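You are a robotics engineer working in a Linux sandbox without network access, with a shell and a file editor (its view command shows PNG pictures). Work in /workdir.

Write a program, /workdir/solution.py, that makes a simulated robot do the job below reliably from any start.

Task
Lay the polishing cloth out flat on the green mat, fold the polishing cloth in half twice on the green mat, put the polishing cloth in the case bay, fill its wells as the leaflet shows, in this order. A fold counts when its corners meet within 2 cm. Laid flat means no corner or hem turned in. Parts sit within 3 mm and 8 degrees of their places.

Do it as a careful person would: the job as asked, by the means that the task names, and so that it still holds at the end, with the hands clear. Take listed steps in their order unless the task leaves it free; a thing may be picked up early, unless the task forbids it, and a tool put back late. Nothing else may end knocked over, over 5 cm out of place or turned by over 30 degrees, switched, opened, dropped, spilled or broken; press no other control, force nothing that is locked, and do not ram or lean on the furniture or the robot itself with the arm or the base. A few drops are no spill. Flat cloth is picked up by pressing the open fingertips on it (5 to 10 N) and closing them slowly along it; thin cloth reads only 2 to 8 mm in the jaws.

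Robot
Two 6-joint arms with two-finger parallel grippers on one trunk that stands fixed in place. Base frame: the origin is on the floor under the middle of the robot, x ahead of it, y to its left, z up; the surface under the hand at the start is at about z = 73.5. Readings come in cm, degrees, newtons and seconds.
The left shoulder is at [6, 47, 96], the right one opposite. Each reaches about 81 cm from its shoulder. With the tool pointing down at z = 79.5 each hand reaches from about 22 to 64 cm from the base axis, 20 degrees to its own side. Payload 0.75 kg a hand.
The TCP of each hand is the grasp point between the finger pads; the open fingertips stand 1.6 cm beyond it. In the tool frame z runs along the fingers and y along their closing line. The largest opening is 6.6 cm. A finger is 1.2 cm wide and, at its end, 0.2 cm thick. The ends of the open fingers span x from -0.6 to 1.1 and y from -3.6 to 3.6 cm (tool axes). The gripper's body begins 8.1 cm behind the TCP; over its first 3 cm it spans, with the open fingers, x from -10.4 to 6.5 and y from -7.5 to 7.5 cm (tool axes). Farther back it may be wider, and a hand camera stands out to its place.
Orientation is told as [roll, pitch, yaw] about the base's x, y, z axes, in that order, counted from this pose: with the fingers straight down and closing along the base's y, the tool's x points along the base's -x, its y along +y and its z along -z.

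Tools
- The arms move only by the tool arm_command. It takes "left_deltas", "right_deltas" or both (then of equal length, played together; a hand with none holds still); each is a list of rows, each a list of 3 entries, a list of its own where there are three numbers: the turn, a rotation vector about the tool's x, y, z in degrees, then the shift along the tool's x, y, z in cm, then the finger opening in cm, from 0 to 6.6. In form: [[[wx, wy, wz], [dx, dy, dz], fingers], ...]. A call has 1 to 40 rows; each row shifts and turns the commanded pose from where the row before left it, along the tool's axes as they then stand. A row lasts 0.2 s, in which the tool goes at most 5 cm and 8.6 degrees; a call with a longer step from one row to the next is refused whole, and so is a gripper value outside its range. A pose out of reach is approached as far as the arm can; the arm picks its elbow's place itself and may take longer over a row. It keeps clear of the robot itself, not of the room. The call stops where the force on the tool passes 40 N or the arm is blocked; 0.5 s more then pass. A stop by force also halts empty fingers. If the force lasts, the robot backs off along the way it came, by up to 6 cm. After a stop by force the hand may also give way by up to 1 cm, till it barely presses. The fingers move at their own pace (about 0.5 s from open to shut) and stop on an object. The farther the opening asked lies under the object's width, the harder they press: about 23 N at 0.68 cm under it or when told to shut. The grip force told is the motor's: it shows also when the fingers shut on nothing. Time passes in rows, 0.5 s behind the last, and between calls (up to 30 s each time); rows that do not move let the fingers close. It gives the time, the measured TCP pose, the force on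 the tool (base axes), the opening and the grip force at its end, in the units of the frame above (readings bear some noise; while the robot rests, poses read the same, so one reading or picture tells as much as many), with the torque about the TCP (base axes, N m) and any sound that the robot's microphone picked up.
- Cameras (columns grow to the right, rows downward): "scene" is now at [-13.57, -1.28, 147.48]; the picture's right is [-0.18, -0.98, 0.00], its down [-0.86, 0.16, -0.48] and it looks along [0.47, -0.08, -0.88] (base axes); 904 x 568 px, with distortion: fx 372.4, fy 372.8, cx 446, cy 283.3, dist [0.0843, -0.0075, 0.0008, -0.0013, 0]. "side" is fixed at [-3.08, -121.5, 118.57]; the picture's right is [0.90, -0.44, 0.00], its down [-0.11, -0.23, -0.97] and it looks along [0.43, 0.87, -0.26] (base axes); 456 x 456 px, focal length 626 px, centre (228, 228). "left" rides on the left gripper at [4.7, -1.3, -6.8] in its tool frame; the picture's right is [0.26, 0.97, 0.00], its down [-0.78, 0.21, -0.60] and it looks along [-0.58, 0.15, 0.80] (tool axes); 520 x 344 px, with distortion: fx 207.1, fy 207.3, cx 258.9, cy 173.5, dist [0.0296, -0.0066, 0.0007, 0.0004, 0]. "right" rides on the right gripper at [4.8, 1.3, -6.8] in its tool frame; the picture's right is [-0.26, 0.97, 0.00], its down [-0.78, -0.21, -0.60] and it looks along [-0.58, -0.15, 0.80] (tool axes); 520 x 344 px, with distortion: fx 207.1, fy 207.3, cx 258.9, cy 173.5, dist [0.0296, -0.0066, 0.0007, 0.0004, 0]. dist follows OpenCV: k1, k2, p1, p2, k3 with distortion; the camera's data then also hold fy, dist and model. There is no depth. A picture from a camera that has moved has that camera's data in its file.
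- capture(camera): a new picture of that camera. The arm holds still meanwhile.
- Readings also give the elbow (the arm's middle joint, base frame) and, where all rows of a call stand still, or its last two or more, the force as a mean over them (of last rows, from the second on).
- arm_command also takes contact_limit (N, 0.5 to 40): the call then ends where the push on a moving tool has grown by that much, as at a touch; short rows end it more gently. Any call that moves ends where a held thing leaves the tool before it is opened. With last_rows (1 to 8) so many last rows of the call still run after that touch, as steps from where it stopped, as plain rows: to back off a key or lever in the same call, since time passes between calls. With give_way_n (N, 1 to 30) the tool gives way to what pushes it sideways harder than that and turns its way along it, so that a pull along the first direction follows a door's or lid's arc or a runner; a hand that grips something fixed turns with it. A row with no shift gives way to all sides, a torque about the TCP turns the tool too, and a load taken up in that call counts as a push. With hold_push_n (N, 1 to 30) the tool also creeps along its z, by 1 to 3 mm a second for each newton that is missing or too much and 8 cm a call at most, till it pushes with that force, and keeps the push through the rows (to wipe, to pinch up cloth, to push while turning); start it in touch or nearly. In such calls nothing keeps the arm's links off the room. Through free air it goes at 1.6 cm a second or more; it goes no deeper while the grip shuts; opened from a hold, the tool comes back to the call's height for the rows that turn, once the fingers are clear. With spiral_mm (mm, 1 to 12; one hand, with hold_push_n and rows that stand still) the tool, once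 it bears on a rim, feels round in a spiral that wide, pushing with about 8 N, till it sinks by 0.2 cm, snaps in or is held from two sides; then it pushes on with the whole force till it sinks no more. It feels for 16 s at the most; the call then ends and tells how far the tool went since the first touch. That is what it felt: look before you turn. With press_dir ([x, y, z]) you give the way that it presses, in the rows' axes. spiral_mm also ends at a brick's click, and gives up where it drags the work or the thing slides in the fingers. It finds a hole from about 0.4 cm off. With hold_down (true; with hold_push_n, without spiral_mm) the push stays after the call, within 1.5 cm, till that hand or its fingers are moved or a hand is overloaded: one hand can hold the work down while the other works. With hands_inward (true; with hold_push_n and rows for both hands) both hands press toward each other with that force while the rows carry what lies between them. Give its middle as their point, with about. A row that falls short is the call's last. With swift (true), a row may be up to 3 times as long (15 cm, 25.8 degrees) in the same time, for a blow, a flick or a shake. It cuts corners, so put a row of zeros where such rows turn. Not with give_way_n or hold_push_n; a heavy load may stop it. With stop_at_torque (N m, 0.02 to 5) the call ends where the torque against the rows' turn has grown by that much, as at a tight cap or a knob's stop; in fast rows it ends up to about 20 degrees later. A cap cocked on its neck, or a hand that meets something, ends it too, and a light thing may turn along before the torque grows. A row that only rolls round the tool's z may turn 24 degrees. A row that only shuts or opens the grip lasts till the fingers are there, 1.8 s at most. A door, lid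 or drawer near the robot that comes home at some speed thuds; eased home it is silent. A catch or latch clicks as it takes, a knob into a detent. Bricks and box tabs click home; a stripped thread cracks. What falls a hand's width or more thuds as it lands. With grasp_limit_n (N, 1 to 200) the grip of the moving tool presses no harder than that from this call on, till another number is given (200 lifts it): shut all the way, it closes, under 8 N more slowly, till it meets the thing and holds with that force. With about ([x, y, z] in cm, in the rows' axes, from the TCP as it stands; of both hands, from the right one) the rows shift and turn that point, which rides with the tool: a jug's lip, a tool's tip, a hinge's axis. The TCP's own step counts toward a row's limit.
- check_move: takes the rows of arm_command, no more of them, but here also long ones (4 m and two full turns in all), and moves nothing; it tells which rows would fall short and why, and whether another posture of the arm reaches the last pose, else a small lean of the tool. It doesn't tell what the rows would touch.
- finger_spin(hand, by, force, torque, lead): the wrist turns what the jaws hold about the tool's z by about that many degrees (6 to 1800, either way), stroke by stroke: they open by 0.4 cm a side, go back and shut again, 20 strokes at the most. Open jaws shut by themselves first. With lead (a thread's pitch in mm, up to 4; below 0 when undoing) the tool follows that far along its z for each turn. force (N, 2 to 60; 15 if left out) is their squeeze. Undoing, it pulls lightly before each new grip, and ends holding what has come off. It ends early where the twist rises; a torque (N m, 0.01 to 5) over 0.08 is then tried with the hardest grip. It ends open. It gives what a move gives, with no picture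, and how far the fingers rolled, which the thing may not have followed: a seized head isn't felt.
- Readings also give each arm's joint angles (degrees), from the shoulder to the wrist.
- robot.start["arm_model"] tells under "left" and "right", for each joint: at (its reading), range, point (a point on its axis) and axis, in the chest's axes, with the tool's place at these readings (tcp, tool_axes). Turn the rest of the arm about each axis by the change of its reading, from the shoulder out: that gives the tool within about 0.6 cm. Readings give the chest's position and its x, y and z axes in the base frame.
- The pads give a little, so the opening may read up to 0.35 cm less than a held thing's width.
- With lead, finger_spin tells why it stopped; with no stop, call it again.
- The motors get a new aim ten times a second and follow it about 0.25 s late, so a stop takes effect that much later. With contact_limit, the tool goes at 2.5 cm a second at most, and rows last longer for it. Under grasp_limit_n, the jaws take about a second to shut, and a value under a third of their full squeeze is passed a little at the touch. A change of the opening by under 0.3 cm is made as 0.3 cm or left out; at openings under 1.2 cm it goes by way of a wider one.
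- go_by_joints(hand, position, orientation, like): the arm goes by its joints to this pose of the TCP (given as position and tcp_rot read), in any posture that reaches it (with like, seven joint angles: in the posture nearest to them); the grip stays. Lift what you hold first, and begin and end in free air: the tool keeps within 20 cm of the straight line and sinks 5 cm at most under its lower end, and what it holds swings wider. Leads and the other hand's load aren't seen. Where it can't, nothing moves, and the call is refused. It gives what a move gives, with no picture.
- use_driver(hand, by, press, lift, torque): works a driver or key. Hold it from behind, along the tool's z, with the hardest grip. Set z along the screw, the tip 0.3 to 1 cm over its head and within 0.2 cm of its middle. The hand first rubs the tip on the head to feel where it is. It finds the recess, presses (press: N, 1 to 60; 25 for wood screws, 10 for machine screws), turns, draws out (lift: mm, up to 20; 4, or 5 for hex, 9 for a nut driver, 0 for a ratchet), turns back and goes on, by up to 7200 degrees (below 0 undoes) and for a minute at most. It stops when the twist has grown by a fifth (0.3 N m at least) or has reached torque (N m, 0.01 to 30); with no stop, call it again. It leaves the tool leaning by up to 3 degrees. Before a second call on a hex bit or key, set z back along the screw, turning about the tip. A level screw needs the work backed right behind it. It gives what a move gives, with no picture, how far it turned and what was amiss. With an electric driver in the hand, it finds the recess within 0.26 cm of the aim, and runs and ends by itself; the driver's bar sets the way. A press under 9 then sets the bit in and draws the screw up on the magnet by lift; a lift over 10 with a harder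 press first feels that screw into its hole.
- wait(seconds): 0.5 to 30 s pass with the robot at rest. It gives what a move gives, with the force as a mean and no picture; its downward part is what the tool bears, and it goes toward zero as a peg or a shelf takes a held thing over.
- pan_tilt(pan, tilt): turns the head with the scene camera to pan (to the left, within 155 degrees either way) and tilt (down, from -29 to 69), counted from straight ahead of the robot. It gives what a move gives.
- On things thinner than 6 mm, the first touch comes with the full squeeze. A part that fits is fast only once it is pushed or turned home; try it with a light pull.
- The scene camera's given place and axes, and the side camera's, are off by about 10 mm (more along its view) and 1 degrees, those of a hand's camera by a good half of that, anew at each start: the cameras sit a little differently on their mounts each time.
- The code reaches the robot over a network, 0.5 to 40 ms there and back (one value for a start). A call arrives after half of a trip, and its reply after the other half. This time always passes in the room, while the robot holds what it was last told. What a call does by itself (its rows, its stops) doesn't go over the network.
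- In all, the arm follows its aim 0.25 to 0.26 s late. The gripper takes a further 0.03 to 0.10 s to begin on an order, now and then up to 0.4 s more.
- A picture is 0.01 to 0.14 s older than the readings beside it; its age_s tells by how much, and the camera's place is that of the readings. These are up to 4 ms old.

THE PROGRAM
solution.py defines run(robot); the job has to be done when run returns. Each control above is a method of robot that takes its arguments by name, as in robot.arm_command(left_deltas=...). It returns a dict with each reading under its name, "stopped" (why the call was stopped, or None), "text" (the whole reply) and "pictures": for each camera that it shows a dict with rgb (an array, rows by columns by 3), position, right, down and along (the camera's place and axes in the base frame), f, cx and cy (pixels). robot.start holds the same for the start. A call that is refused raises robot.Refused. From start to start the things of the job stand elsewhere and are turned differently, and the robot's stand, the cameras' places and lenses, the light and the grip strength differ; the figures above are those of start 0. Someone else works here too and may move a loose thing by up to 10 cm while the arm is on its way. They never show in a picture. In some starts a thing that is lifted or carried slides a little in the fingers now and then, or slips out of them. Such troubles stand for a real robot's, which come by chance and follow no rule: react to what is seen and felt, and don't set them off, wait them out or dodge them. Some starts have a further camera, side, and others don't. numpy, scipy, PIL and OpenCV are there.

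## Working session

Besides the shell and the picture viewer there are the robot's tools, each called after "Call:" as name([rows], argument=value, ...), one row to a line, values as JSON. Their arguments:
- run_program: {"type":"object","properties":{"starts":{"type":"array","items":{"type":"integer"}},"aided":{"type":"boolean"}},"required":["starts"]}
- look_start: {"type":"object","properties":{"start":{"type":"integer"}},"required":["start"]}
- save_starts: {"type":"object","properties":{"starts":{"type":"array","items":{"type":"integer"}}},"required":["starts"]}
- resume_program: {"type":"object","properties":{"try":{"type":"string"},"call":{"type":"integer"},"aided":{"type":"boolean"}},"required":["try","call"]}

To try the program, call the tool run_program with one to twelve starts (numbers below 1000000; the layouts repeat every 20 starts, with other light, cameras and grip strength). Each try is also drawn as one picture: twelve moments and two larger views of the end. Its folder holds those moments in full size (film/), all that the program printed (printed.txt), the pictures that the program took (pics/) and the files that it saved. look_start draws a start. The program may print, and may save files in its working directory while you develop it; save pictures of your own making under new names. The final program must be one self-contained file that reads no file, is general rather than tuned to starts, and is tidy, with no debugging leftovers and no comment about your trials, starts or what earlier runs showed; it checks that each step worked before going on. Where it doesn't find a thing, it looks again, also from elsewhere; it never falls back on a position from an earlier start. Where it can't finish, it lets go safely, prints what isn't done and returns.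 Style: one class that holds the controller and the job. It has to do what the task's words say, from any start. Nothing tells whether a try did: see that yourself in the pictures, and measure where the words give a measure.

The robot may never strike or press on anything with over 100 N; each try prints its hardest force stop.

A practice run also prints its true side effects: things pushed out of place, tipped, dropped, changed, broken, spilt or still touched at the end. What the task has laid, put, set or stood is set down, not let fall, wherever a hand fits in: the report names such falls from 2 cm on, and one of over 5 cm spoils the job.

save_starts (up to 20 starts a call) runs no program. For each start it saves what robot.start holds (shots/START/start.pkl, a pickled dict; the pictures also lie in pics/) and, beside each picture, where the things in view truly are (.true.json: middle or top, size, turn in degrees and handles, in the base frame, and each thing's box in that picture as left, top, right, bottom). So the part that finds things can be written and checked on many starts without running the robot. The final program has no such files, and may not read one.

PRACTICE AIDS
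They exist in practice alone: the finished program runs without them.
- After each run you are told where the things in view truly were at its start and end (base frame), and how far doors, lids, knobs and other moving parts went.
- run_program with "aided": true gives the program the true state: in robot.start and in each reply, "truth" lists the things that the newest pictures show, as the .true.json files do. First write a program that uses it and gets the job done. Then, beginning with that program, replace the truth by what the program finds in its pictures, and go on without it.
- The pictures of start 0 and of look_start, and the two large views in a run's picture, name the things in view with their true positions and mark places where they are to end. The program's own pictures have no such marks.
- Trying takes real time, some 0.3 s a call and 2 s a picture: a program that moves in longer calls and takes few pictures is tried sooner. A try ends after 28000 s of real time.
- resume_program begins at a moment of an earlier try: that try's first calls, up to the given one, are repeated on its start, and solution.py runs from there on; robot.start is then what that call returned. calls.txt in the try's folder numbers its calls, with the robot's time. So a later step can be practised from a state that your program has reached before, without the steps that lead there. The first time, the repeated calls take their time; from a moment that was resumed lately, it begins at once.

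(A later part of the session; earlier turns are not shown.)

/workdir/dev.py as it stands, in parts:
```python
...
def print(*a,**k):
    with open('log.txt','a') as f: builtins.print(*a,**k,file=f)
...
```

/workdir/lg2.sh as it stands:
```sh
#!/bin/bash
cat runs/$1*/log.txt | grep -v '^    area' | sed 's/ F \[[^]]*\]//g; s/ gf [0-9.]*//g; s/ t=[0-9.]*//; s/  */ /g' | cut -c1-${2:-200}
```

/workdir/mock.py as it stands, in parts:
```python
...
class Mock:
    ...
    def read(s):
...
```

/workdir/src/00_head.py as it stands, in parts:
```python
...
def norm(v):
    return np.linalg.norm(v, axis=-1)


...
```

```bash
cd /workdir; for n in 582 592 584 590 591; do echo "== $n"; awk '/R fold_once/{p=1} /R fold_again/{print; exit} p' runs/106_start$n/log.txt | grep -v "SNAP\|area\|slid\|STOP" | sed 's/yaw -\?[0-9]* //g; s/lag \[[^]]*\] //g; s/ gf [0-9.]*//g; s/t=[0-9.]*//; s/array//g; s/  */ /g' | cut -c1-215; done; cat tmp/t14.py
```

```text
== 582
R fold_once True a444 [15.4 30.2] w0.6 
R fold1 top-lower left [0. 0.3 0.9] right [ 0.3 -0.4 0.5] hem [ 0.2 -2.7 0.4] sides [15.4 30.2] #4
[127] far left scene [ 0.81 -2.68 0.1 ] [-14.27 -3.15 0.1 ] 
[146] R bare 1.50 
[148] hem [ 0.42 -2.69 0.1 ] fold [-14.16 -3.14 0.1 ] width 14.59 
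[158] miss [([0.03, 0. ]), ([-0.06, -0.41])] 
[159] miss [([0.03, 0.01]), ([0.12, 0.12])] 
[159] down off [([-0.03, -0.01, -0.04]), ([-0.12, -0.12, -0.11])] | l at [ 0.3 -2.7 0.1] lean 0 F [-11.9, 11.4, 18.0] op 4.26 | r at [-13.7 -3.2 0.2] lean 27 F [-10.3, -20.2, 17.4] op 4.29
[162] pinch | l at [-0.1 -2.7 1.5] lean 1 F [-8.8, 8.1, 1.0] op 0.2 | r at [-13.9 -3.8 1.2] lean 26 F [-4.6, -12.8, 1.0] op 0.0
[175] miss [([-0.29, -0.18])] 
[176] miss [([-0.16, 0.03])] 
[176] down off [([ 0.16, -0.03, 0.03])] | r at [-13.2 -3.1 0.3] lean 26 F [-4.9, -10.7, 15.6] op 4.22
[179] pinch | r at [-13.4 -3.2 1.9] lean 26 F [6.7, 19.0, -5.5] op 0.23
[181] apart 3.5 | l at [-0. -2.8 1.6] lean 1 F [-3.5, 3.5, 1.0] op 0.2 | r at [-13.4 -3.2 1.9] lean 26 F [6.7, 19.0, -5.5] op 0.23
[181] R square at [-4.42 -8.05 0. ] 0 cost 10 rolls [-9. 21.] 
[188] laid | l at [ 1.7 -8.4 0.9] lean 9 F [10.2, -9.8, 0.5] op 0.2 | r at [-11. -8.2 1.4] lean 33 F [2.1, 6.4, -5.3] op 0.23
R fold_again True a232 [15.9 16.6] w2.2 
== 592
R fold_once True a448 [15. 30.6] w0.5 
R fold1 top-lower left [0. 0.8 0.1] right [0.2 0. 0.6] hem [-3.6 -1.4 0.3] sides [15. 30.6] #6
[164] far left scene [-3.07 -1.07 0.1 ] [-17.85 -1.64 0.1 ] 
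[184] R bare 1.40 
[186] hem [-3.51 -1.09 0.1 ] fold [-17.93 -1.65 0.1 ] width 14.42 
[196] miss [([-0.18, 0.13]), ([-0.29, -0.28])] 
[198] miss [([ 0.25, -0.13]), ([-0.11, -0.08])] 
[205] down off [([-0.17, 0.1 , 0.1 ]), ([ 0.4 , 0.66, -0. ])] | l at [-3.8 -1. 0.2] lean 1 F [-16.2, 12.9, 19.4] op 4.36 | r at [-17. -1. 0.3] lean 29 F [-8.3, -22.3, 17.8] op 4.39
[208] pinch | l at [-4. -0.4 1.3] lean 2 F [-9.4, 8.2, 0.5] op 0.0 | r at [-17.1 -2. 1.9] lean 28 F [-1.7, -8.3, 1.5] op 0.3
[221] miss [([-0.06, 0.17])] 
[221] down off [([ 0.06, -0.17, 0.19])] | l at [-3.7 -1.3 0.3] lean 0 F [-12.9, 12.5, 19.3] op 4.29
[224] pinch | l at [-3.7 -1. 1.8] lean 0 F [14.5, -12.3, -4.1] op 0.33
[226] apart 2.7 | l at [-3.7 -1. 1.8] lean 0 F [14.5, -12.3, -4.1] op 0.33 | r at [-17. -2. 1.9] lean 28 F [-1.5, -4.1, 0.8] op 0.3
[226] R square at [-8.97 -8.03 0. ] 0 cost 12 rolls [-12. 21.] 
[233] laid | l at [-2.3 -8.1 1.5] lean 12 F [-11.1, 9.7, 3.1] op 0.3 | r at [-15.4 -8.7 1.2] lean 33 F [2.1, 2.0, -5.2] op 0.3
R fold_again True a241 [16.1 16.8] w1.9 
== 584
R fold_once True a445 [15.1 30.3] w0.6 
R fold1 top-lower left [0. 0.4 0.3] right [-0.2 0.4 0. ] hem [-3.4 2.9 0.2] sides [15.1 30.3] #4
[122] far left scene [-2.67 2.87 0.1 ] [-17.61 2.68 0.1 ] 
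[143] R bare 3.00 
[145] hem [-3.36 2.86 0.1 ] fold [-17.87 2.68 0.1 ] width 14.51 
[154] miss [([-0.12, 0.28]), ([-0.19, -0.19])] 
[155] miss [([0.05, 0.05]), ([0.04, 0.11])] 
[155] down off [([-0.05, -0.05, 0.18]), ([-0.04, -0.11, 0.21])] | l at [-3.5 2.8 0.3] lean 8 F [-1.1, 2.1, 15.1] op 4.32 | r at [-17.4 2.6 0.6] lean 35 F [-5.5, -10.0, 14.9] op 4.39
[158] pinch | l at [-3.8 3.5 1.2] lean 7 F [-0.2, 0.1, -5.3] op 0.0 | r at [-17.2 1.8 1.2] lean 34 F [0.9, 4.3, -6.4] op 0.18
[172] miss [([-0.3 , 0.54])] 
[173] miss [([0.21, 0.08])] 
[174] down off [([-0.22, -0.02, 0.21])] | l at [-3.8 2.8 0.4] lean 9 F [-13.7, 12.7, 18.7] op 4.34
[177] pinch | l at [-3.7 3.5 1.6] lean 7 F [-0.2, 0.5, -2.2] op 0.0
R fold_again False a402 [15.9 29.2] w5.0 
== 590
R fold_once True a443 [15.1 30.2] w0.5 
R fold1 top-lower left [0. 0.3 0.2] right [ 0.4 -0.4 0.5] hem [1.6 3.2 0.3] sides [15.1 30.2] #5
[144] far left scene [1.95 3. 0.1 ] [-12.86 2.75 0.1 ] 
[163] R bare 1.75 
[165] hem [1.81 3. 0.1 ] fold [-12.95 2.75 0.1 ] width 14.77 
[174] miss [([ 0.06, -0.04]), ([-0.22, -0.29])] 
[175] miss [([ 0.05, -0.03]), ([-0.17, 0.07])] 
[175] down off [([-0.05, 0.03, 0.09]), ([ 0.17, -0.07, 0.27])] | l at [1.7 3. 0.2] lean 0 F [-13.8, 10.4, 15.7] op 4.26 | r at [-12.2 2.7 0.7] lean 43 F [-4.8, -14.7, 13.8] op 4.28
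[178] pinch | l at [1.4 3.1 1.3] lean 1 F [6.0, -4.3, -5.6] op 0.17 | r at [-12. 1.8 1. ] lean 41 F [1.4, 2.1, -6.6] op 0.0
[192] miss [([-0.16, -0.66])] 
[193] miss [([ 0.09, -0.11])] 
[193] down off [([-0.09, 0.11, 0.23])] | r at [-12.5 2.9 0.7] lean 44 F [-4.6, -12.7, 14.7] op 4.31
[196] pinch | r at [-12.2 2. 1.1] lean 41 F [1.2, 3.3, -6.7] op 0.2
[198] apart 6.7 | l at [1.4 2.9 1.6] lean 1 F [3.5, -3.4, -3.9] op 0.17 | r at [-12.2 2. 1.1] lean 41 F [1.2, 3.3, -6.7] op 0.2
[198] R square at [-4.48 -8.01 0. ] 0 cost 10 rolls [-12. -9.] 
[205] laid | l at [ 2.3 -8.3 1.2] lean 12 F [-6.4, 4.9, 2.2] op 0.17 | r at [-11.5 -8.2 1.5] lean 40 F [1.6, 0.8, 1.8] op 0.22
R fold_again True a218 [15.1 15.1] w1.3 
== 591
R fold_once True a431 [15. 30.2] w0.6 
R fold1 top-lower left [-1. 0.3 0. ] right [ 0. -0.5 0.2] hem [-3.5 -3. 0.2] sides [15. 30.2] #6
[176] far left scene [-2.66 -3.08 0.1 ] [-17.37 -2.92 0.1 ] 
[193] R bare 0.50 
[212] R bare 2.20 
[214] hem [-3.36 -3.08 0.1 ] fold [-17.94 -2.91 0.1 ] width 14.58 
[223] miss [([0.04, 0.13]), ([-0.04, -0.26])] 
[224] miss [([0.04, 0.14]), ([ 0.14, -0.04])] 
[224] down off [([-0.04, -0.14, 0.11]), ([-0.14, 0.04, 0.09])] | l at [-3.5 -3.2 0.2] lean 1 F [-11.8, 10.9, 13.3] op 4.3 | r at [-17.5 -2.9 0.4] lean 26 F [-5.3, -12.2, 15.4] op 4.24
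[227] pinch | l at [-3.6 -2.3 1.3] lean 2 F [1.5, -0.9, -5.6] op 0.16 | r at [-17.6 -3.1 2. ] lean 26 F [6.3, 17.9, -5.5] op 0.37
[229] apart 3.4 | l at [-3.6 -2.3 1.3] lean 2 F [1.5, -0.9, -5.6] op 0.16 | r at [-17.6 -3.1 2. ] lean 26 F [6.3, 17.9, -5.5] op 0.37
[229] R square at [-6.01 -3.99 0. ] 15 cost 13 rolls [-9. 21.] 
[236] laid | l at [ 0.5 -2.2 1.3] lean 9 F [-10.3, 7.9, 2.3] op 0.16 | r at [-12.9 -6. 1.3] lean 32 F [-0.7, 1.4, -2.2] op 0.26
R fold_again True a221 [15.2 16. ] w1.4 
import sys,glob,re,numpy as np
def hands(l): 
    return {h:(np.array(p.split(),float),np.array(g.split(),float),float(y),float(n),float(o)) for h,p,g,y,n,o in re.findall(r'\| (\w) at \[(.*?)\] lag \[(.*?)\] yaw (\S+) lean (\S+) .*?op ([\d.]+)',l)}
rows=[]
for r in sys.argv[1:]:
  for d in sorted(glob.glob(f'runs/{r}*')):
    L=open(d+'/log.txt').read().split('\n')
    for i,l in enumerate(L):
        m=re.search(r'hem \[(.*?)\] fold \[(.*?)\] width (\S+)',l)
        if not m: continue
        hem,fold=(np.array(m.group(k).split(),float) for k in (1,2)); u=(hem-fold)/np.linalg.norm(hem-fold)
        rest=L[i:i+40]; g=lambda pat:next((x for x in rest if re.search(pat,x)),'')
        D,P=hands(g('down off')),hands(g(r'\] pinch'))
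        if len(D)<2 or len(P)<2: continue
        near=min(D,key=lambda h:D[h][0][0]); far='lr'[near=='l']
        sq=g('R square along'); j=rest.index(g(r'\] pinch')); stop='S' if any('40 N' in x for x in rest[:j]) else '-'
        sp=float(sq.split('SPREAD')[1].split()[0]) if sq and g(r'\] laid') and rest.index(sq)<rest.index(g('R fold_again'))+2 else -1
        rows.append((round((D[near][0]-fold)@u,2),d[5:8]+d[-4:],near,'lean %d skew %d'%(D[near][3],D[near][2]-D[far][2]),'z %.1f'%D[near][0][2],'lag',D[near][1],'op %.2f'%P[near][4],stop,'far %.2f op %.2f'%((D[far][0]-hem)@u,P[far][4]),'w',m.group(3),'SP',sp))
for r in sorted(rows,key=lambda r:r[0]): print(*r)
```

```bash
cd /workdir; cat > tmp/cu2.py <<'E'
import sys,glob,cv2,numpy as np
rows=[]
for r in sys.argv[1:]:
    r,a,b=r.split(':'); fs=sorted(glob.glob(f'runs/{r}/cu_*.png'))[int(a):int(b)]
    ims=[cv2.resize(cv2.imread(f),(200,200)) for f in fs]; ims+=[ims[0]*0]*(8-len(ims)); rows.append(np.hstack(ims))
cv2.imwrite('tmp/m.png',np.vstack(rows))
E
python3 tmp/cu2.py 106_start582:0:8 106_start592:0:8 106_start590:0:8 106_start591:0:6 106_start588:0:6
```

```text
(no output)
```

View /workdir/tmp/m.png

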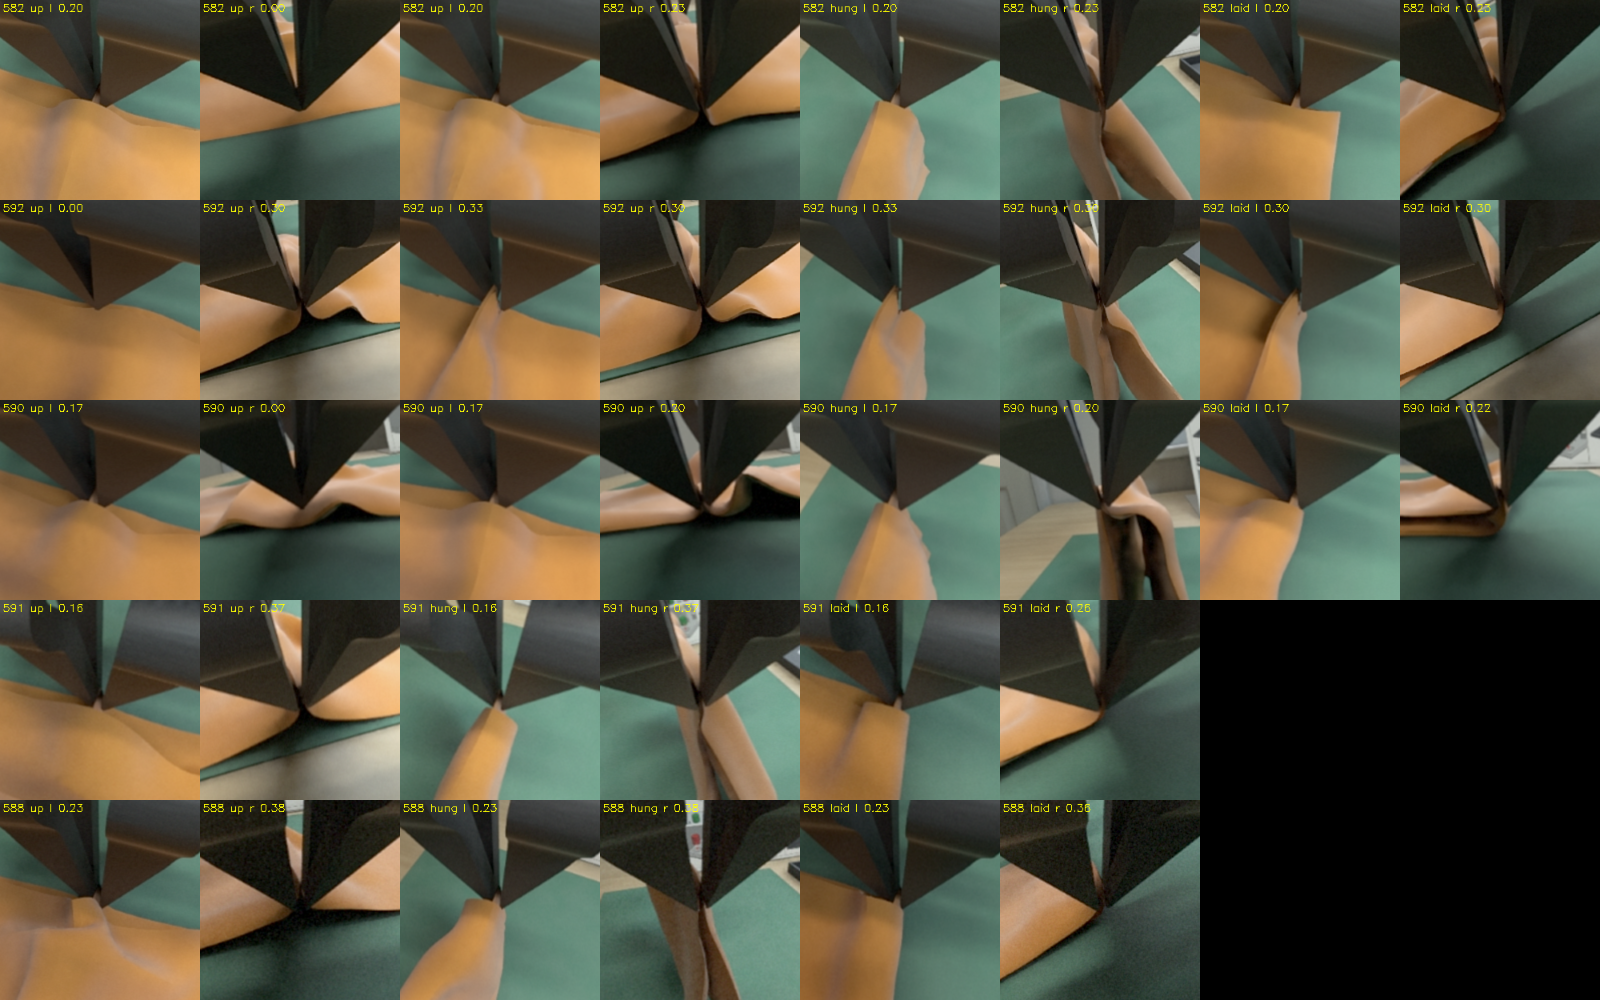

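```bash
cd /workdir; cat > tmp/t16.py <<'E'
import sys,glob,re,numpy as np
np.set_printoptions(precision=1,suppress=True)
def hands(l): 
    return {h:(np.array(p.split(),float),np.array(g.split(),float),float(y),float(n),np.array(F.split(','),float),float(o)) for h,p,g,y,n,F,o in re.findall(r'\| (\w) at \[(.*?)\] lag \[(.*?)\] yaw (\S+) lean (\S+) F \[(.*?)\] op ([\d.]+)',l)}
far_rows=[];near_rows=[]
for r in sys.argv[1:]:
  for d in sorted(glob.glob(f'runs/{r}_*')):
    try: L=open(d+'/log.txt').read().split('\n')
    except: continue
    for i,l in enumerate(L):
        m=re.search(r'hem \[(.*?)\] fold \[(.*?)\] width (\S+)',l)
        if not m: continue
        hem,fold=(np.array(m.group(k).split(),float) for k in (1,2)); u=(hem-fold)/np.linalg.norm(hem-fold)
        rest=L[i:i+40]; g=lambda pat:next((x for x in rest if re.search(pat,x)),'')
        D,P=hands(g('down off')),hands(g(r'\] pinch'))
        if len(D)<2 or len(P)<2: continue
        bare=[x.split('bare')[1].split()[0] for x in L[max(0,i-12):i] if 'R bare' in x]
        near=min(D,key=lambda h:D[h][0][0]); far='lr'[near=='l']
        sq=g('R square along'); j=rest.index(g(r'\] pinch')); stop='S' if any('40 N' in x for x in rest[:j]) else '-'
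        sp=float(sq.split('SPREAD')[1].split()[0]) if sq and g(r'\] laid') and g('R fold_again') and rest.index(sq)<rest.index(g('R fold_again'))+2 else -1
        n=d[5:8]+'_'+d[-3:]
        far_rows.append((round((D[far][0]-hem)@u,2),n,far,'ln%d z%.1f lag%.1f F%.0f'%(D[far][3],D[far][0][2],D[far][1][2],D[far][4][2]),'b'+(bare or ['-'])[-1],stop,'OP %.2f'%P[far][5],'| near %.2f'%((D[near][0]-fold)@u),'ln%d lag%.1f F%.0f'%(D[near][3],D[near][1][2],D[near][4][2]),'OP %.2f'%P[near][5],'SP',sp))
for r in sorted(far_rows,key=lambda r:r[0]): print(*r)
E
python3 tmp/t16.py 099 100 101 102 103 104 105 106
```

```text
-0.37 103_528 l ln1 z0.2 lag-1.8 F16 b- - OP 0.82 | near 0.70 ln27 lag-1.3 F14 OP 0.17 SP 3.78
-0.32 106_580 l ln1 z0.1 lag-1.5 F17 b1.65 - OP 0.24 | near 0.34 ln26 lag-1.5 F16 OP 0.35 SP 0.81
-0.29 106_592 l ln1 z0.2 lag-1.8 F19 b1.40 - OP 0.00 | near 0.95 ln29 lag-2.2 F18 OP 0.30 SP 3.49
-0.28 103_520 l ln1 z0.2 lag-1.8 F18 b- - OP 0.16 | near 0.82 ln27 lag-1.7 F16 OP 0.26 SP 2.28
-0.22 104_542 l ln0 z0.1 lag-1.2 F13 b- - OP 0.15 | near 0.90 ln27 lag-1.7 F16 OP 0.25 SP 1.69
-0.22 104_548 l ln1 z0.2 lag-1.9 F15 b- - OP 0.20 | near 0.85 ln26 lag-0.8 F14 OP 0.31 SP 4.54
-0.21 105_571 l ln0 z0.2 lag-1.7 F17 b1.55 - OP 0.17 | near 0.24 ln24 lag-1.6 F15 OP 0.36 SP 2.63
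-0.21 106_599 l ln4 z0.2 lag-1.6 F16 b1.35 - OP 0.17 | near 0.48 ln27 lag-1.0 F13 OP 0.29 SP 1.62
-0.19 105_572 l ln0 z0.2 lag-1.5 F15 b1.15 S OP 0.19 | near 0.30 ln27 lag-2.0 F19 OP 0.00 SP -1
-0.17 102_510 l ln0 z0.2 lag-1.5 F14 b- - OP 0.15 | near 0.76 ln27 lag-1.6 F13 OP 0.20 SP 3.26
-0.17 104_544 l ln7 z0.2 lag-2.0 F18 b- - OP 0.24 | near 0.90 ln31 lag-1.2 F16 OP 0.21 SP 2.28
-0.17 105_576 l ln1 z0.1 lag-1.6 F16 b1.30 S OP 0.17 | near 0.26 ln26 lag-1.2 F16 OP 0.00 SP -1
-0.16 104_546 l ln0 z0.2 lag-1.1 F16 b- - OP 0.23 | near 0.71 ln27 lag-0.7 F16 OP 0.21 SP 3.03
-0.15 103_537 l ln1 z0.1 lag-1.6 F15 b- - OP 0.26 | near 0.98 ln27 lag-1.7 F18 OP 0.18 SP 2.36
-0.14 105_568 l ln3 z0.2 lag-1.6 F14 b1.40 - OP 0.20 | near 0.26 ln26 lag-1.4 F17 OP 0.00 SP -1
-0.14 106_584 l ln8 z0.3 lag-2.0 F15 b3.00 - OP 0.00 | near 0.47 ln35 lag-1.1 F15 OP 0.18 SP -1
-0.14 106_591 l ln1 z0.2 lag-1.6 F13 b2.20 - OP 0.16 | near 0.44 ln26 lag-1.9 F15 OP 0.37 SP 3.17
-0.13 105_564 l ln8 z0.3 lag-1.7 F15 b1.25 - OP 0.22 | near 0.26 ln30 lag-1.5 F15 OP 0.00 SP -1
-0.12 106_582 l ln0 z0.1 lag-1.7 F18 b1.50 - OP 0.20 | near 0.46 ln27 lag-1.5 F17 OP 0.00 SP 3.13
-0.11 104_550 l ln0 z0.3 lag-1.3 F13 b- - OP 0.00 | near 0.87 ln27 lag-2.0 F16 OP 0.18 SP 14.28
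-0.11 105_560 l ln2 z0.2 lag-1.7 F16 b1.60 - OP 0.23 | near 0.46 ln27 lag-1.3 F12 OP 0.23 SP 0.98
-0.11 105_562 l ln1 z0.1 lag-1.5 F15 b1.35 - OP 0.16 | near 0.36 ln27 lag-1.5 F17 OP 0.25 SP 1.39
-0.11 106_590 l ln0 z0.2 lag-1.1 F16 b1.75 - OP 0.17 | near 0.75 ln43 lag-1.4 F14 OP 0.00 SP 1.24
-0.1 102_507 r ln2 z0.2 lag-1.4 F15 b- - OP 0.20 | near 0.99 ln27 lag-1.4 F13 OP 0.20 SP 5.35
-0.08 104_547 r ln4 z0.2 lag-1.8 F16 b- - OP 0.00 | near 0.89 ln30 lag-1.6 F14 OP 0.21 SP -1
-0.08 104_552 l ln1 z0.2 lag-1.7 F15 b- - OP 0.20 | near 0.84 ln26 lag-1.9 F14 OP 0.30 SP 1.26
-0.07 102_503 l ln1 z0.2 lag-1.2 F11 b- - OP 0.27 | near 0.88 ln27 lag-1.1 F14 OP 0.19 SP 1.24
-0.07 103_530 l ln0 z0.2 lag-1.4 F14 b- - OP 0.20 | near 0.80 ln28 lag-2.0 F16 OP 0.23 SP 1.5
-0.05 105_570 l ln1 z0.2 lag-1.3 F17 b1.50 - OP 0.19 | near 0.39 ln25 lag-1.6 F16 OP 0.27 SP 1.71
-0.05 105_573 l ln1 z0.2 lag-1.7 F16 b1.10 - OP 0.18 | near 0.14 ln27 lag-1.8 F14 OP 0.00 SP -1
-0.05 105_578 l ln4 z0.3 lag-1.5 F15 b1.10 S OP 0.20 | near 0.22 ln26 lag-1.0 F14 OP 0.00 SP -1
-0.03 102_512 l ln1 z0.2 lag-1.0 F12 b- - OP 0.59 | near 0.66 ln26 lag-1.7 F17 OP 0.30 SP 1.27
-0.03 103_522 l ln1 z0.1 lag-1.8 F17 b- - OP 0.17 | near 0.77 ln26 lag-1.2 F13 OP 0.23 SP 1.53
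-0.02 102_501 l ln0 z0.1 lag-1.4 F15 b- - OP 0.17 | near 0.92 ln33 lag-2.3 F16 OP 0.23 SP -1
-0.02 104_540 l ln1 z0.1 lag-1.5 F14 b- - OP 0.21 | near 0.82 ln27 lag-1.3 F15 OP 0.29 SP 1.81
-0.02 104_553 l ln0 z0.2 lag-1.4 F14 b- - OP 0.18 | near 0.82 ln26 lag-1.9 F14 OP 0.18 SP 17.74
-0.01 102_500 l ln0 z0.1 lag-1.9 F18 b- - OP 0.15 | near 0.69 ln26 lag-1.3 F16 OP 0.22 SP 0.88
-0.0 103_533 l ln2 z0.3 lag-1.3 F13 b- - OP 0.01 | near 0.74 ln26 lag-1.5 F14 OP 0.22 SP -1
0.01 105_575 l ln0 z0.2 lag-1.4 F16 b0.95 - OP 0.16 | near 0.19 ln35 lag-2.0 F18 OP 0.18 SP 3.32
0.02 099_427 r ln16 z0.4 lag-1.2 F15 b- - OP 0.21 | near 0.80 ln42 lag-1.0 F11 OP 0.82 SP 1.16
0.02 102_514 l ln0 z0.1 lag-1.3 F14 b- - OP 0.16 | near 0.99 ln29 lag-1.9 F14 OP 0.22 SP 1.54
0.02 103_526 l ln1 z0.2 lag-1.4 F15 b- - OP 0.22 | near 1.00 ln27 lag-2.0 F15 OP 0.19 SP 5.05
0.06 106_588 l ln1 z0.2 lag-1.6 F15 b1.20 - OP 0.23 | near 0.49 ln26 lag-1.4 F15 OP 0.38 SP 1.22
0.08 103_524 l ln6 z0.2 lag-1.7 F15 b- - OP 0.16 | near 0.91 ln30 lag-1.6 F16 OP 0.24 SP 1.66
0.41 100_427 r ln19 z0.4 lag-0.2 F7 b- - OP 0.00 | near 0.97 ln43 lag-1.3 F15 OP 0.18 SP -1
0.54 101_427 r ln18 z0.4 lag-1.1 F14 b- - OP 0.76 | near 0.96 ln43 lag-1.5 F16 OP 0.30 SP 3.8
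```

```bash
cd /workdir; cat src/45_flat.py src/30_cloth_sight.py
```

```text
    # ----------------------------------------------------- laying it out flat

    def laying_line(self):
        """The y at which to lay the cloth, and the x up to which the hands then reach its far corners."""
        def rated(y):
            spot = self.corner_spot("right", {"tip": vec(self.mat[0] - 15.5, y - 15.5, MAT_Z), "yaw": 45}, INSET)
            x = self.farthest_hem(y)
            return (abs(y - self.mat[1]) + 4 * max(0, self.mat[0] + 12.5 - x)
                    + (20 if spot is None else abs(wrap(yaw_of(spot[1]) - 45, 180)) / 10)), y, x

        self.line = self.line or min(map(rated, self.mat[1] + np.arange(-2.4, 2.5, 0.8)))[1:]
        return self.line

    def farthest_hem(self, y):
        """The x up to which both hands can stroke out the far corners of a cloth whose middle is at y."""
        for x in self.mat[0] + np.arange(13, -2, -0.5):
            points = {h: vec(x - 0.9, y + SIDE[h] * (CLOTH / 2 - 0.9), MAT_Z) for h in HANDS}
            if all(self.stroke_between(h, point, point) for h, point in points.items()):
                break
        return x

    def square_corners(self, sight):
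        """The corners of a cloth that lies about square: far left, near left, near right, far right."""
        return [self.box_corner(sight, way) for way in (45, 135, 225, 315)]

    def is_flat(self, sight, lenience=0):
        corners = self.square_corners(sight)
        tips = np.array([c["tip"] for c in corners])
        hems = norm(tips - np.roll(tips, 1, 0))
        self.trace("flat? area %.0f hems %s angles %s blunt %s over %.1f" % (sight["area"], hems.round(1), np.round([c["angle"] for c in corners]), np.round([c["blunt"] for c in corners], 1), self.overhang(sight)), [])
        return (sight["area"] > 862 - 15 * lenience and hems.min() > 28.5 - lenience / 2
                and all(60 < c["angle"] < 105 and c["blunt"] < 0.8 for c in corners)
                and self.overhang(sight) < 0.6 + lenience and abs(wrap(heading(tips[0] - tips[1]))) < 15)

    def is_nearly_flat(self, sight, pulled):
        """Whether pulling the far corners would do: they lie a little short, or the whole cloth lies too near."""
        corners = self.square_corners(sight)
        tips = np.array([c["tip"] for c in corners])
        hanging = tips[:, 0] < self.mat[0] - TABLE_EDGE + 1.5
        if hanging.any() and sight["area"] > max(600, 0.74 * np.prod(sight["sides"])):
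            return True
        return (sight["area"] > (0.85 * np.prod(sight["sides"]) if hanging.any() else 740)
                and norm(tips - np.roll(tips, 1, 0))[[0, 2]].min() > 24.5
                and tips[[0, 3], 0].min() > min(self.mat[0] + 3.5, self.laying_line()[1] - 5)
                and all(hanging[i] or self.corner_doubt(corners[i]) < 1.5 for i in (1, 2))
                and all(self.own_doubt(c) < 2.5 and not (pulled and c["angle"] > 105) for c in corners[::3]))

    def held_doubts(self, corner):
        """The doubts with which this corner was taken, if a hand has just let go of it."""
        return [doubt for point, doubt in self.let_go_at if norm((corner["tip"] - point)[:2]) < 3.2]

    def tries_at(self, corner):
        return sum(norm(corner["tip"] - tip) < 1.5 for tip in self.tried)

    def own_doubt(self, corner):
        """Like corner_doubt, but a good corner stays trusted however the fingers have bent it."""
        return min([self.corner_doubt(corner), 4] + [max(doubt, 0.9) for doubt in self.held_doubts(corner)])

    def drawing_goal(self):
        return vec(np.clip(self.mat[0] - 13, 34, 39), np.clip(self.mat[1] - 12, -5, 4), MAT_Z)

    def drag(self, hand, lift):
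        """Bring the held corner down at the drawing goal, so that the cloth trails behind it.

        With lift, the cloth is first hung up and taken out over the mat.
        """
        goal = self.drawing_goal()
        if lift:
            point, yaw, _ = self.station(hand)
            run = self.on_mat(11, TABLE_END - 3) - goal if hand == "left" else vec(17, 14, 0)
            tops = [goal + UP * 36 + run * share for share in np.arange(1, 0, -0.1)]
            top = next((p for p in tops if self.leaning(hand, p + toward(45) * 2, yaw, 30) is not None), tops[-1])
            self.carry([{hand: (at_height(point, MAT_Z + 36), yaw, 0)}, {hand: (top, yaw, 30)}])
        back = heading(self.aim(hand)[0] - goal)
        self.carry([{hand: self.held_station(hand, at_height(goal + toward(back) * gap, z), back)}
                    for gap, z in ((6, MAT_Z + 3), (2.5, MAT_Z + 0.8), (0, MAT_Z + 0.3))])
        self.trace("dragged", [hand])

    def draw_out(self, sight):
        """Draw the cloth across the mat by one corner, which straightens the hems that meet there.

        Best is a corner that points at the goal from afar, since the rest then stays behind and opens out.
        """
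        goal = self.drawing_goal()

        def must_lift(hand, corner):
            way = corner["tip"] - goal
            return hand == "right" or norm(way) < 12 or abs(wrap(heading(way) - corner["yaw"])) > 110

        def cost(option):
            hand, c = option
            place = 5 if must_lift(hand, c) else max(0, (c["tip"] - goal) @ vec(1, 0.8, 0) - 14) / 6
            return min(self.corner_doubt(c), 4) + (hand == "right") + 3 * self.tries_at(c) + place

        options = [(h, c) for c in sight["corners"] for h in HANDS if self.corner_spot(h, c, INSET)]
        if options:
            hand, corner = min(options, key=cost)
            self.trace("draw out %s" % (corner["tip"] - self.mat), [])
            if self.take_corners({hand: corner}):
                self.drag(hand, must_lift(hand, corner))

    def hem_to_take(self, sight, wish, weight):
        """The two corners that look most like the ends of one hem: (cost, corners, way); or None.

        The way is 1 where the cloth lies ahead of that hem and -1 where behind; one against the wish costs weight.
        """
        options = []
        for left, right in permutations(sight["corners"], 2):
            hem = left["tip"] - right["tip"]
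            if norm(hem) < 16 or abs(wrap(heading(hem) - 90)) > 75:
                continue
            line = right["tip"] + hem * np.linspace(0.1, 0.9, 9)[:, None]
            astray = norm(line[:, None] - sight["outline"]).min(1).max()
            way = -np.sign(np.cross(hem, sight["outline"].mean(0) - right["tip"])[2])
            cost = (sum(self.own_doubt(c) + 2 * self.tries_at(c) for c in (left, right)) + astray / 4
                    + max((28.5 - norm(hem)) / 3, min((norm(hem) - 29.5) * 1.2, 5), 0) + weight * (way != wish)
                    + 1.5 * (not self.held_doubts(left) + self.held_doubts(right)))
            options.append((cost, {"left": left, "right": right}, way))
        options.sort(key=lambda option: option[0])
        return next((option for option in options if self.corner_spots(option[1], INSET)), None)

    def hem_stations(self, x, y, height, span, way, least=0):
        """Both hands on a hem that lies across at x, with the cloth toward way (1 ahead, -1 behind)."""
        return {h: self.held_station(h, vec(x, y + SIDE[h] * span / 2, MAT_Z + height), -SIDE[h] * (90 - 45 * way),
                                     least) for h in HANDS}

    def laying_path(self, span, way):
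        """The stations that lay the cloth down from its hanging height, trailing toward way; or None.

        Trailing behind, it is let down beside the table and drawn up over the edge, which smooths it. Trailing
        ahead, it is swung out and drawn a long way, which unrolls whatever is turned under.
        """
        (y, farthest), height, x = self.laying_line(), CLOTH + 4 + 1.5 * way, self.mat[0]
        far, brink = min(x + 10.5, farthest - 2), x - TABLE_EDGE - 4
        near = next(at for at in np.arange(brink + 6.5, x, 0.5)
                    if all(self.leaning(h, vec(at - 0.5, y + SIDE[h] * 14, MAT_Z + 1)) is not None for h in HANDS))
        for short in np.arange(0, 15, 0.5):
            if way < 0:
                steps = ((x - 14, height, 25), (brink, height, 10), (brink, 20, 0), (brink + 12, 10, 0),
                         (far - short - 9, 3.5, 0), (far - short + 0.3, 1.8, 0), (far - short, 0.3, 0))
            else:
                out = x + 15 - short
                steps = ((out - 12, height, 25), (out, height, 25), (out - 10, 26, 20), (near + 8, 10, 0),
                         (near + 2, 4, 0), (near, 1.2, 0))
            path = [self.hem_stations(at, y + max(0, span - CLOTH) / 2, z, span, way, lean) for at, z, lean in steps]
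            if self.ways_along(path[:2], 1) and self.ways_along(path[-2:], 1) and self.ways_along(path, 2):
                return path
        return None

    def lay_out(self, corners, way):
        """Hang the cloth from two corners and lay it down trailing toward way; gives the way it was laid, or 0.

        Where they prove not to be the ends of a hem, it is drawn over the table's edge to bare true corners.
        """
        path = self.take_corners(corners, TIP_INSET) and self.laying_path(CLOTH - 1, way)
        if not path:
            return 0
        x, y, height = (path[0]["left"][0] + path[0]["right"][0]) / 2 - UP * (MAT_Z - 0.5)
        lifted = {h: (point + UP * 4, yaw, lean) for h, (point, yaw, lean) in zip(HANDS, map(self.station, HANDS))}
        gap = min(self.hand_gap() - 0.5, 25.5)
        if not (self.carry([lifted, self.hem_stations(x, y, CLOTH - 7, min(gap, 24), way, 25)], 3.5)
                and self.carry([self.hem_stations(x, y, height, gap, way, 25)], 1.4)):
            return 0
        span = self.draw_taut(lambda span: self.hem_stations(x, y, height, span, way, 25), gap + 1, 44, 3.45 + 0.35 * way)
        self.trace("hang %.1f way %d" % (span, way), HANDS)
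        way = way if 25 < span < 31.5 else -1
        path = self.holds_all() and self.laying_path(span + 0.8, way)
        legs = path and (((path[:3], 3), (path[3:], 2.2)) if way < 0 else ((path[:1], 1), (path[1:3], 4.6), (path[3:], 2.2)))
        if not (legs and all(self.carry(*leg) and self.holds_all() for leg in legs)):
            return 0
        self.trace("laid", HANDS)
        self.let_go(*HANDS, opening=3.6)
        return way

    def stroke_between(self, hand, start, end):
        """How the shut fingertips can stroke the mat from start to end: (start, axes, end); or None."""
        far = max(start, end, key=lambda p: norm(p - self.shoulder[hand])) - UP * 1.2
        out = self.bearing(hand, far)
        for change in sorted(range(-90, 91, 30), key=abs):
            leaning = [turn(toward(out - 90) * lean) @ tool_axes(out + change) for lean in range(0, 47, 3)]
            leaning = [axes for axes in leaning if self.reaches(hand, far, axes, 1.5)]
            axes = next((axes for margin in (4, 2.5, 1.5) for axes in leaning if self.reaches(hand, far, axes, margin)), None)
            if axes is not None and min(self.clearance(p, axes, 0) for p in (start, end)) > 0.8:
                return start + UP * (0.1 + 0.49 * np.sin(np.radians(lean_of(axes)))), axes, end
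        return None

    def corner_stroke(self, hand, corner, goal):
        """The stroke (start, axes, end) that brings a far corner to goal; None if there is none.

        Where the corner is out of reach, the fingertips push it ahead from a place farther back on the side hem.
        """
        for back, short in [(0, 0), (0, 0.4), (0, 0.8)] + [(back, 0.4) for back in np.arange(1.5, 16, 1.5)]:
            inward = -135 * SIDE[hand]
            turned = np.clip(wrap(corner["yaw"] - inward), -5, 5) if back else wrap(corner["yaw"] - inward)
            start = at_height(corner["tip"] + toward(inward + turned) * 1.3 - toward(turned) * back, MAT_Z)
            end = goal + toward(inward) * 1.3 - vec(back + short, 0, 0)
            stroke = self.stroke_between(hand, start, end)
            if stroke is not None:
                return stroke
        return None

    def stroke(self, plan):
        """Press the shut fingertips on the cloth and slide them along {hand: (start, axes, end)}."""
        self.approach({h: (point + UP * 4.5, axes) for h, (point, axes, _) in plan.items()}, 0)
        self.touch_down({h: plan[h][:2] for h in plan})
        self.correct_touch({h: plan[h][:2] for h in plan}, 0.45)
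        self.slide({h: plan[h][2] for h in plan})
        self.lift_off(*plan)

    def pull_corners(self, sight):
        """Stroke the far corners out to where they belong, which draws the whole cloth onto the mat.

        Where that is out of reach, corners that have just been let go are first smoothed as far as the hands get.
        """
        far_left, near_left, near_right, far_right = self.square_corners(sight)
        corners, near = {"left": far_left, "right": far_right}, np.array([near_left["tip"], near_right["tip"]])
        middle = vec(np.clip(near[:, 0].max() + CLOTH + 0.2, self.mat[0] + 12.4, self.mat[0] + 17),
                     np.clip(near[:, 1].mean(), self.mat[1] - 2.4, self.mat[1] + 2), MAT_Z)
        if self.held_doubts(far_right) and self.laying_line()[1] < self.mat[0] + 12:
            middle[:2] = self.laying_line()[::-1]
        self.let_go_at = []

        def strokes():
            plan = {h: self.corner_stroke(h, corners[h], middle + vec(0, SIDE[h] * (CLOTH / 2 + 0.1), 0)) for h in HANDS}
            return None if None in plan.values() else plan

        plan = strokes()
        if plan is None:
            return
        self.approach({h: (point + UP * 6, axes) for h, (point, axes, _) in plan.items()}, OPEN)
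        corners = {h: self.corner_from_hand(h, corners[h]) for h in HANDS}
        plan = None if None in corners.values() else strokes()
        if plan is None:
            return
        self.trace("strokes %s" % [((p - self.mat)[:2].round(1), (e - self.mat)[:2].round(1)) for p, _, e in plan.values()], [])
        self.stroke(plan)

    def spread_sides(self, sight):
        """Stroke the side hems apart a little behind the far corners, which opens the pleats left by the fingers."""
        far_left, near_left, near_right, far_right = (corner["tip"] for corner in self.square_corners(sight))
        edges = {"left": far_left + unit(near_left - far_left) * 6, "right": far_right + unit(near_right - far_right) * 6}
        across = unit(near_left - near_right)

        def strokes():
            plan = {}
            for h, edge in edges.items():
                start = at_height(edge - across * SIDE[h] * 1.3, MAT_Z)
                end = start + across * (((near_left + near_right) / 2 - start) @ across + SIDE[h] * (CLOTH / 2 - 0.9))
                plan[h] = self.stroke_between(h, start, end)
            return None if None in plan.values() else plan

        plan = strokes()
        if plan is None:
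            return
        self.approach({h: (point + UP * 6, axes) for h, (point, axes, _) in plan.items()}, OPEN)
        edges = {h: self.edge_near(self.look_placed(h), edges[h], -across * SIDE[h]) for h in HANDS}
        plan = None if any(edge is None for edge in edges.values()) else strokes()
        if plan is not None:
            self.trace("spread %s" % [((p - self.mat)[:2].round(1), (e - self.mat)[:2].round(1)) for p, _, e in plan.values()], [])
            self.stroke(plan)

    def unfold(self, sight):
        """Hang a folded cloth up by the top layer of its open corner, and draw it out."""
        if self.take_corners({"left": self.box_corner(sight, self.fold_heading + 135)}, 3.2):
            self.drag("left", True)
        self.put_down()

    def lay_flat(self):
        """Lay the cloth out till it is seen to lie flat on the mat; gives that sight, or None."""
        laid, pulls, spread = 0, 0, False
        for attempt in range(60):
            sight = self.see_cloth()
            if sight is None or self.is_flat(sight, min(0.5 * (attempt // 8 + max(0, pulls - 1)), 1.5)):
                return sight
            if pulls < 3 and self.is_nearly_flat(sight, pulls):
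                if laid and not spread and min(c["angle"] for c in self.square_corners(sight)[::3]) < 77:
                    spread = True
                    self.spread_sides(sight)
                else:
                    pulls += 1
                    self.pull_corners(sight)
                continue
            hem = self.hem_to_take(sight, -laid or -1, 6 if laid else 2)
            self.trace("hem %s" % (hem and (round(hem[0], 1), hem[2]),), [])
            laid, pulls, spread = 0, 0, False
            if hem and hem[0] < (13 if self.tried else 2.5):
                laid = self.lay_out(*hem[1:])
            else:
                self.draw_out(sight)
            self.put_down()
        return None

    # ------------------------------------------------------ seeing the cloth

    def behind_fingers(self, camera):
        """The pixels of a hand's picture that its fingers cover."""
        point, axes = self.pose_behind(camera)
        gap = self.reading[camera["name"] + "_opening"] / 2
        shape = np.array([[x, gap + y, z] for xs, ys, z in (((-0.6, 0.6), (-0.1, 0.3), 0.1), ((-2.4, 1.7), (0, 2.4), -5))
                          for x in xs for y in ys])
        covered = np.zeros(camera["rgb"].shape[:2], np.uint8)
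        for side in (1, -1):
            pixels = self.project(camera, point + (shape * vec(1, side, 1)) @ axes.T)
            cv2.fillConvexPoly(covered, cv2.convexHull(np.clip(pixels, -999, 1999).astype(np.int32)), 1)
        return covered

    def cloth_outline(self, camera, centre=None, z=MAT_Z + 0.1):
        """The cloth's outline from above, anticlockwise in steps of 0.2, and which of it is in plain view.

        With a centre, only the part near it. None if no cloth shows.
        """
        if centre is None:
            cell, (x, y) = 0.125, np.meshgrid(np.arange(-30, 32, 0.125), np.arange(-24, 52, 0.125))
        else:
            middle = (centre - self.mat) @ self.mat_axes
            cell, (x, y) = 0.06, np.meshgrid(*(middle[i] + np.arange(-11, 11, 0.06) for i in (0, 1)))
        ground = np.stack([x, y, np.full_like(x, z - MAT_Z)], -1) @ self.mat_axes.T + self.mat
        pixels = self.project(camera, ground)
        rgb = cv2.GaussianBlur(self.sample(camera["rgb"], pixels), (0, 0), 1)
        plain = 1 - (self.behind_fingers(camera) if camera["name"] in HANDS else 0 * camera["rgb"][..., 0])
        plain = (self.sample(plain.astype(np.float32), pixels) > 0.99).astype(np.uint8)
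        red, blue = self.chroma(rgb)
        over_mat = np.maximum(abs(x), abs(y)) < MAT / 2 - 0.6
        mask = np.where(over_mat, (red > 0.06) & (rgb[..., 0] > 35), (red > 0.29) & (red - blue > 0.62)) & plain
        mask = cv2.morphologyEx(mask, cv2.MORPH_CLOSE, np.ones((5, 5), np.uint8))
        outlines = cv2.findContours(mask, cv2.RETR_EXTERNAL, cv2.CHAIN_APPROX_NONE)[0]
        outline = max(outlines, key=cv2.contourArea, default=None)
        if outline is None or cv2.contourArea(outline) * cell ** 2 < (60 if centre is None else 6):
            return None
        if cv2.contourArea(outline, oriented=True) < 0:
            outline = outline[::-1]
        cells = outline[:, 0, 1], outline[:, 0, 0]
        plain = cv2.erode(plain, np.ones((7, 7), np.uint8), borderValue=0)[cells]
        points = sum(np.roll(ground[cells], shift, 0) for shift in (-2, -1, 0, 1, 2)) / 5
        length = np.r_[0, np.cumsum(norm(np.roll(points, -1, 0) - points))]
        stations = np.arange(0, length[-1], 0.2)
        points = np.stack([np.interp(stations, length[:-1], points[:, i]) for i in range(3)], -1)
        return points, np.interp(stations, length[:-1], plain) > 0.9

    @staticmethod
    def corners_of(outline):
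        """The outline's corners: tip, inward heading, angle, blunt (tip to outline) and both straight runs."""
        points, plain = outline
        ahead, behind = (unit(np.roll(points, shift, 0) - points) for shift in (-12, 12))
        sharp = np.where(np.cross(ahead, behind)[:, 2] > 0, (ahead * behind).sum(1), -1)
        peaks = sharp >= np.max([np.roll(sharp, shift) for shift in range(-10, 11)], 0)
        corners = []
        for i in np.flatnonzero(peaks & (sharp > -0.75) & plain):
            lines = []
            for way in (1, -1):
                run = (i + way * np.arange(4, 160)) % len(points)
                near = points[run[:15]][plain[run[:15]]]
                if len(near) < 7:
                    break
                along = np.linalg.svd(near - near.mean(0))[2][0]
                along = along * np.sign(along @ (near[-1] - near[0]))
                off = np.abs(np.cross(along, points[run] - near.mean(0))[:, 2])
                bent = np.flatnonzero(off > 0.25 + 0.016 * np.arange(len(run)))
                lines.append((near.mean(0), along, 0.2 * (4 + (bent[0] if len(bent) else len(run)))))
            if len(lines) < 2 or lines[0][1] @ lines[1][1] < -0.95:
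                continue
            (a, u, run_ahead), (b, v, run_behind) = lines
            tip = a + u * np.cross(b - a, v)[2] / np.cross(u, v)[2] if u @ v < 0.95 else points[i] - u
            blunt = norm(points - tip).min()
            corners.append({"tip": tip if blunt < 0.8 else points[i], "yaw": heading(u + v), "blunt": blunt,
                            "angle": np.degrees(np.arccos(u @ v)), "runs": (run_ahead, run_behind)})
        return corners

    @staticmethod
    def corner_doubt(corner):
        """How unlike a true corner of the cloth this is; under 1 it is a good one."""
        return (abs(corner["angle"] - 88) / 25 + max(0, corner["blunt"] - 0.3) / 0.4
                + max(0, 6 - min(corner["runs"])) / 4 + max(0, 12 - max(corner["runs"])) / 20)

    def waviness(self, camera, box):
        """How unevenly the cloth is shaded round the middle of its enclosing box, in percent."""
        points = at_height(box[0], MAT_Z + 0.6) + grid(6, 6, 0.2).reshape(61, 61, 3) @ turn(UP * box[2]).T
        light = np.log(self.sample(camera["rgb"], self.project(camera, points)) @ vec(1, 0.5, 0) + 5)
        return 100 * (cv2.GaussianBlur(light, (0, 0), 2) - cv2.GaussianBlur(light, (0, 0), 10)).std()

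    def see_cloth(self):
        """The cloth's outline, corners (the best first), area and enclosing box; None if it does not show."""
        self.park()
        camera = self.look("scene")
        outline = self.cloth_outline(camera)
        if outline is None:
            return None
        flat = outline[0][:, :2].astype(np.float32)
        box = cv2.minAreaRect(flat)
        return {"outline": outline[0], "corners": sorted(self.corners_of(outline), key=self.corner_doubt),
                "area": cv2.contourArea(flat), "sides": sorted(box[1]), "waves": self.waviness(camera, box),
                "box": np.array([at_height(p, MAT_Z) for p in cv2.boxPoints(box)])}

    def box_corner(self, sight, way):
        """The cloth's corner that lies farthest along the heading way; its doubt is high if it is amiss."""
        ideal = max(sight["box"], key=lambda p: p @ toward(way))
        corner = min(sight["corners"], key=lambda c: norm(c["tip"] - ideal), default=None)
        if corner is None or norm(corner["tip"] - ideal) > 4:
            return {"tip": ideal, "yaw": way + 180, "blunt": 4, "angle": 90, "runs": (0, 0)}
        return corner

    def overhang(self, sight):
        return np.abs((sight["outline"] - self.mat) @ self.mat_axes)[:, :2].max() - MAT / 2

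    def corner_from_hand(self, hand, corner):
        """The same corner as the hand's camera shows it, or None if the cloth's edge is not there."""
        outline = self.cloth_outline(self.look_placed(hand), corner["tip"])
        if outline is None:
            return None

        def unlike(other):
            return norm(other["tip"] - corner["tip"]) / 3 + abs(wrap(other["yaw"] - corner["yaw"])) / 60

        best = min(self.corners_of(outline), key=unlike, default=None)
        if best and unlike(best) < 1.3:
            return best
        near = outline[0][outline[1] & (norm(outline[0] - corner["tip"]) < 3.5)]
        return dict(corner, tip=near[(near @ toward(corner["yaw"])).argmin()]) if len(near) else None
```

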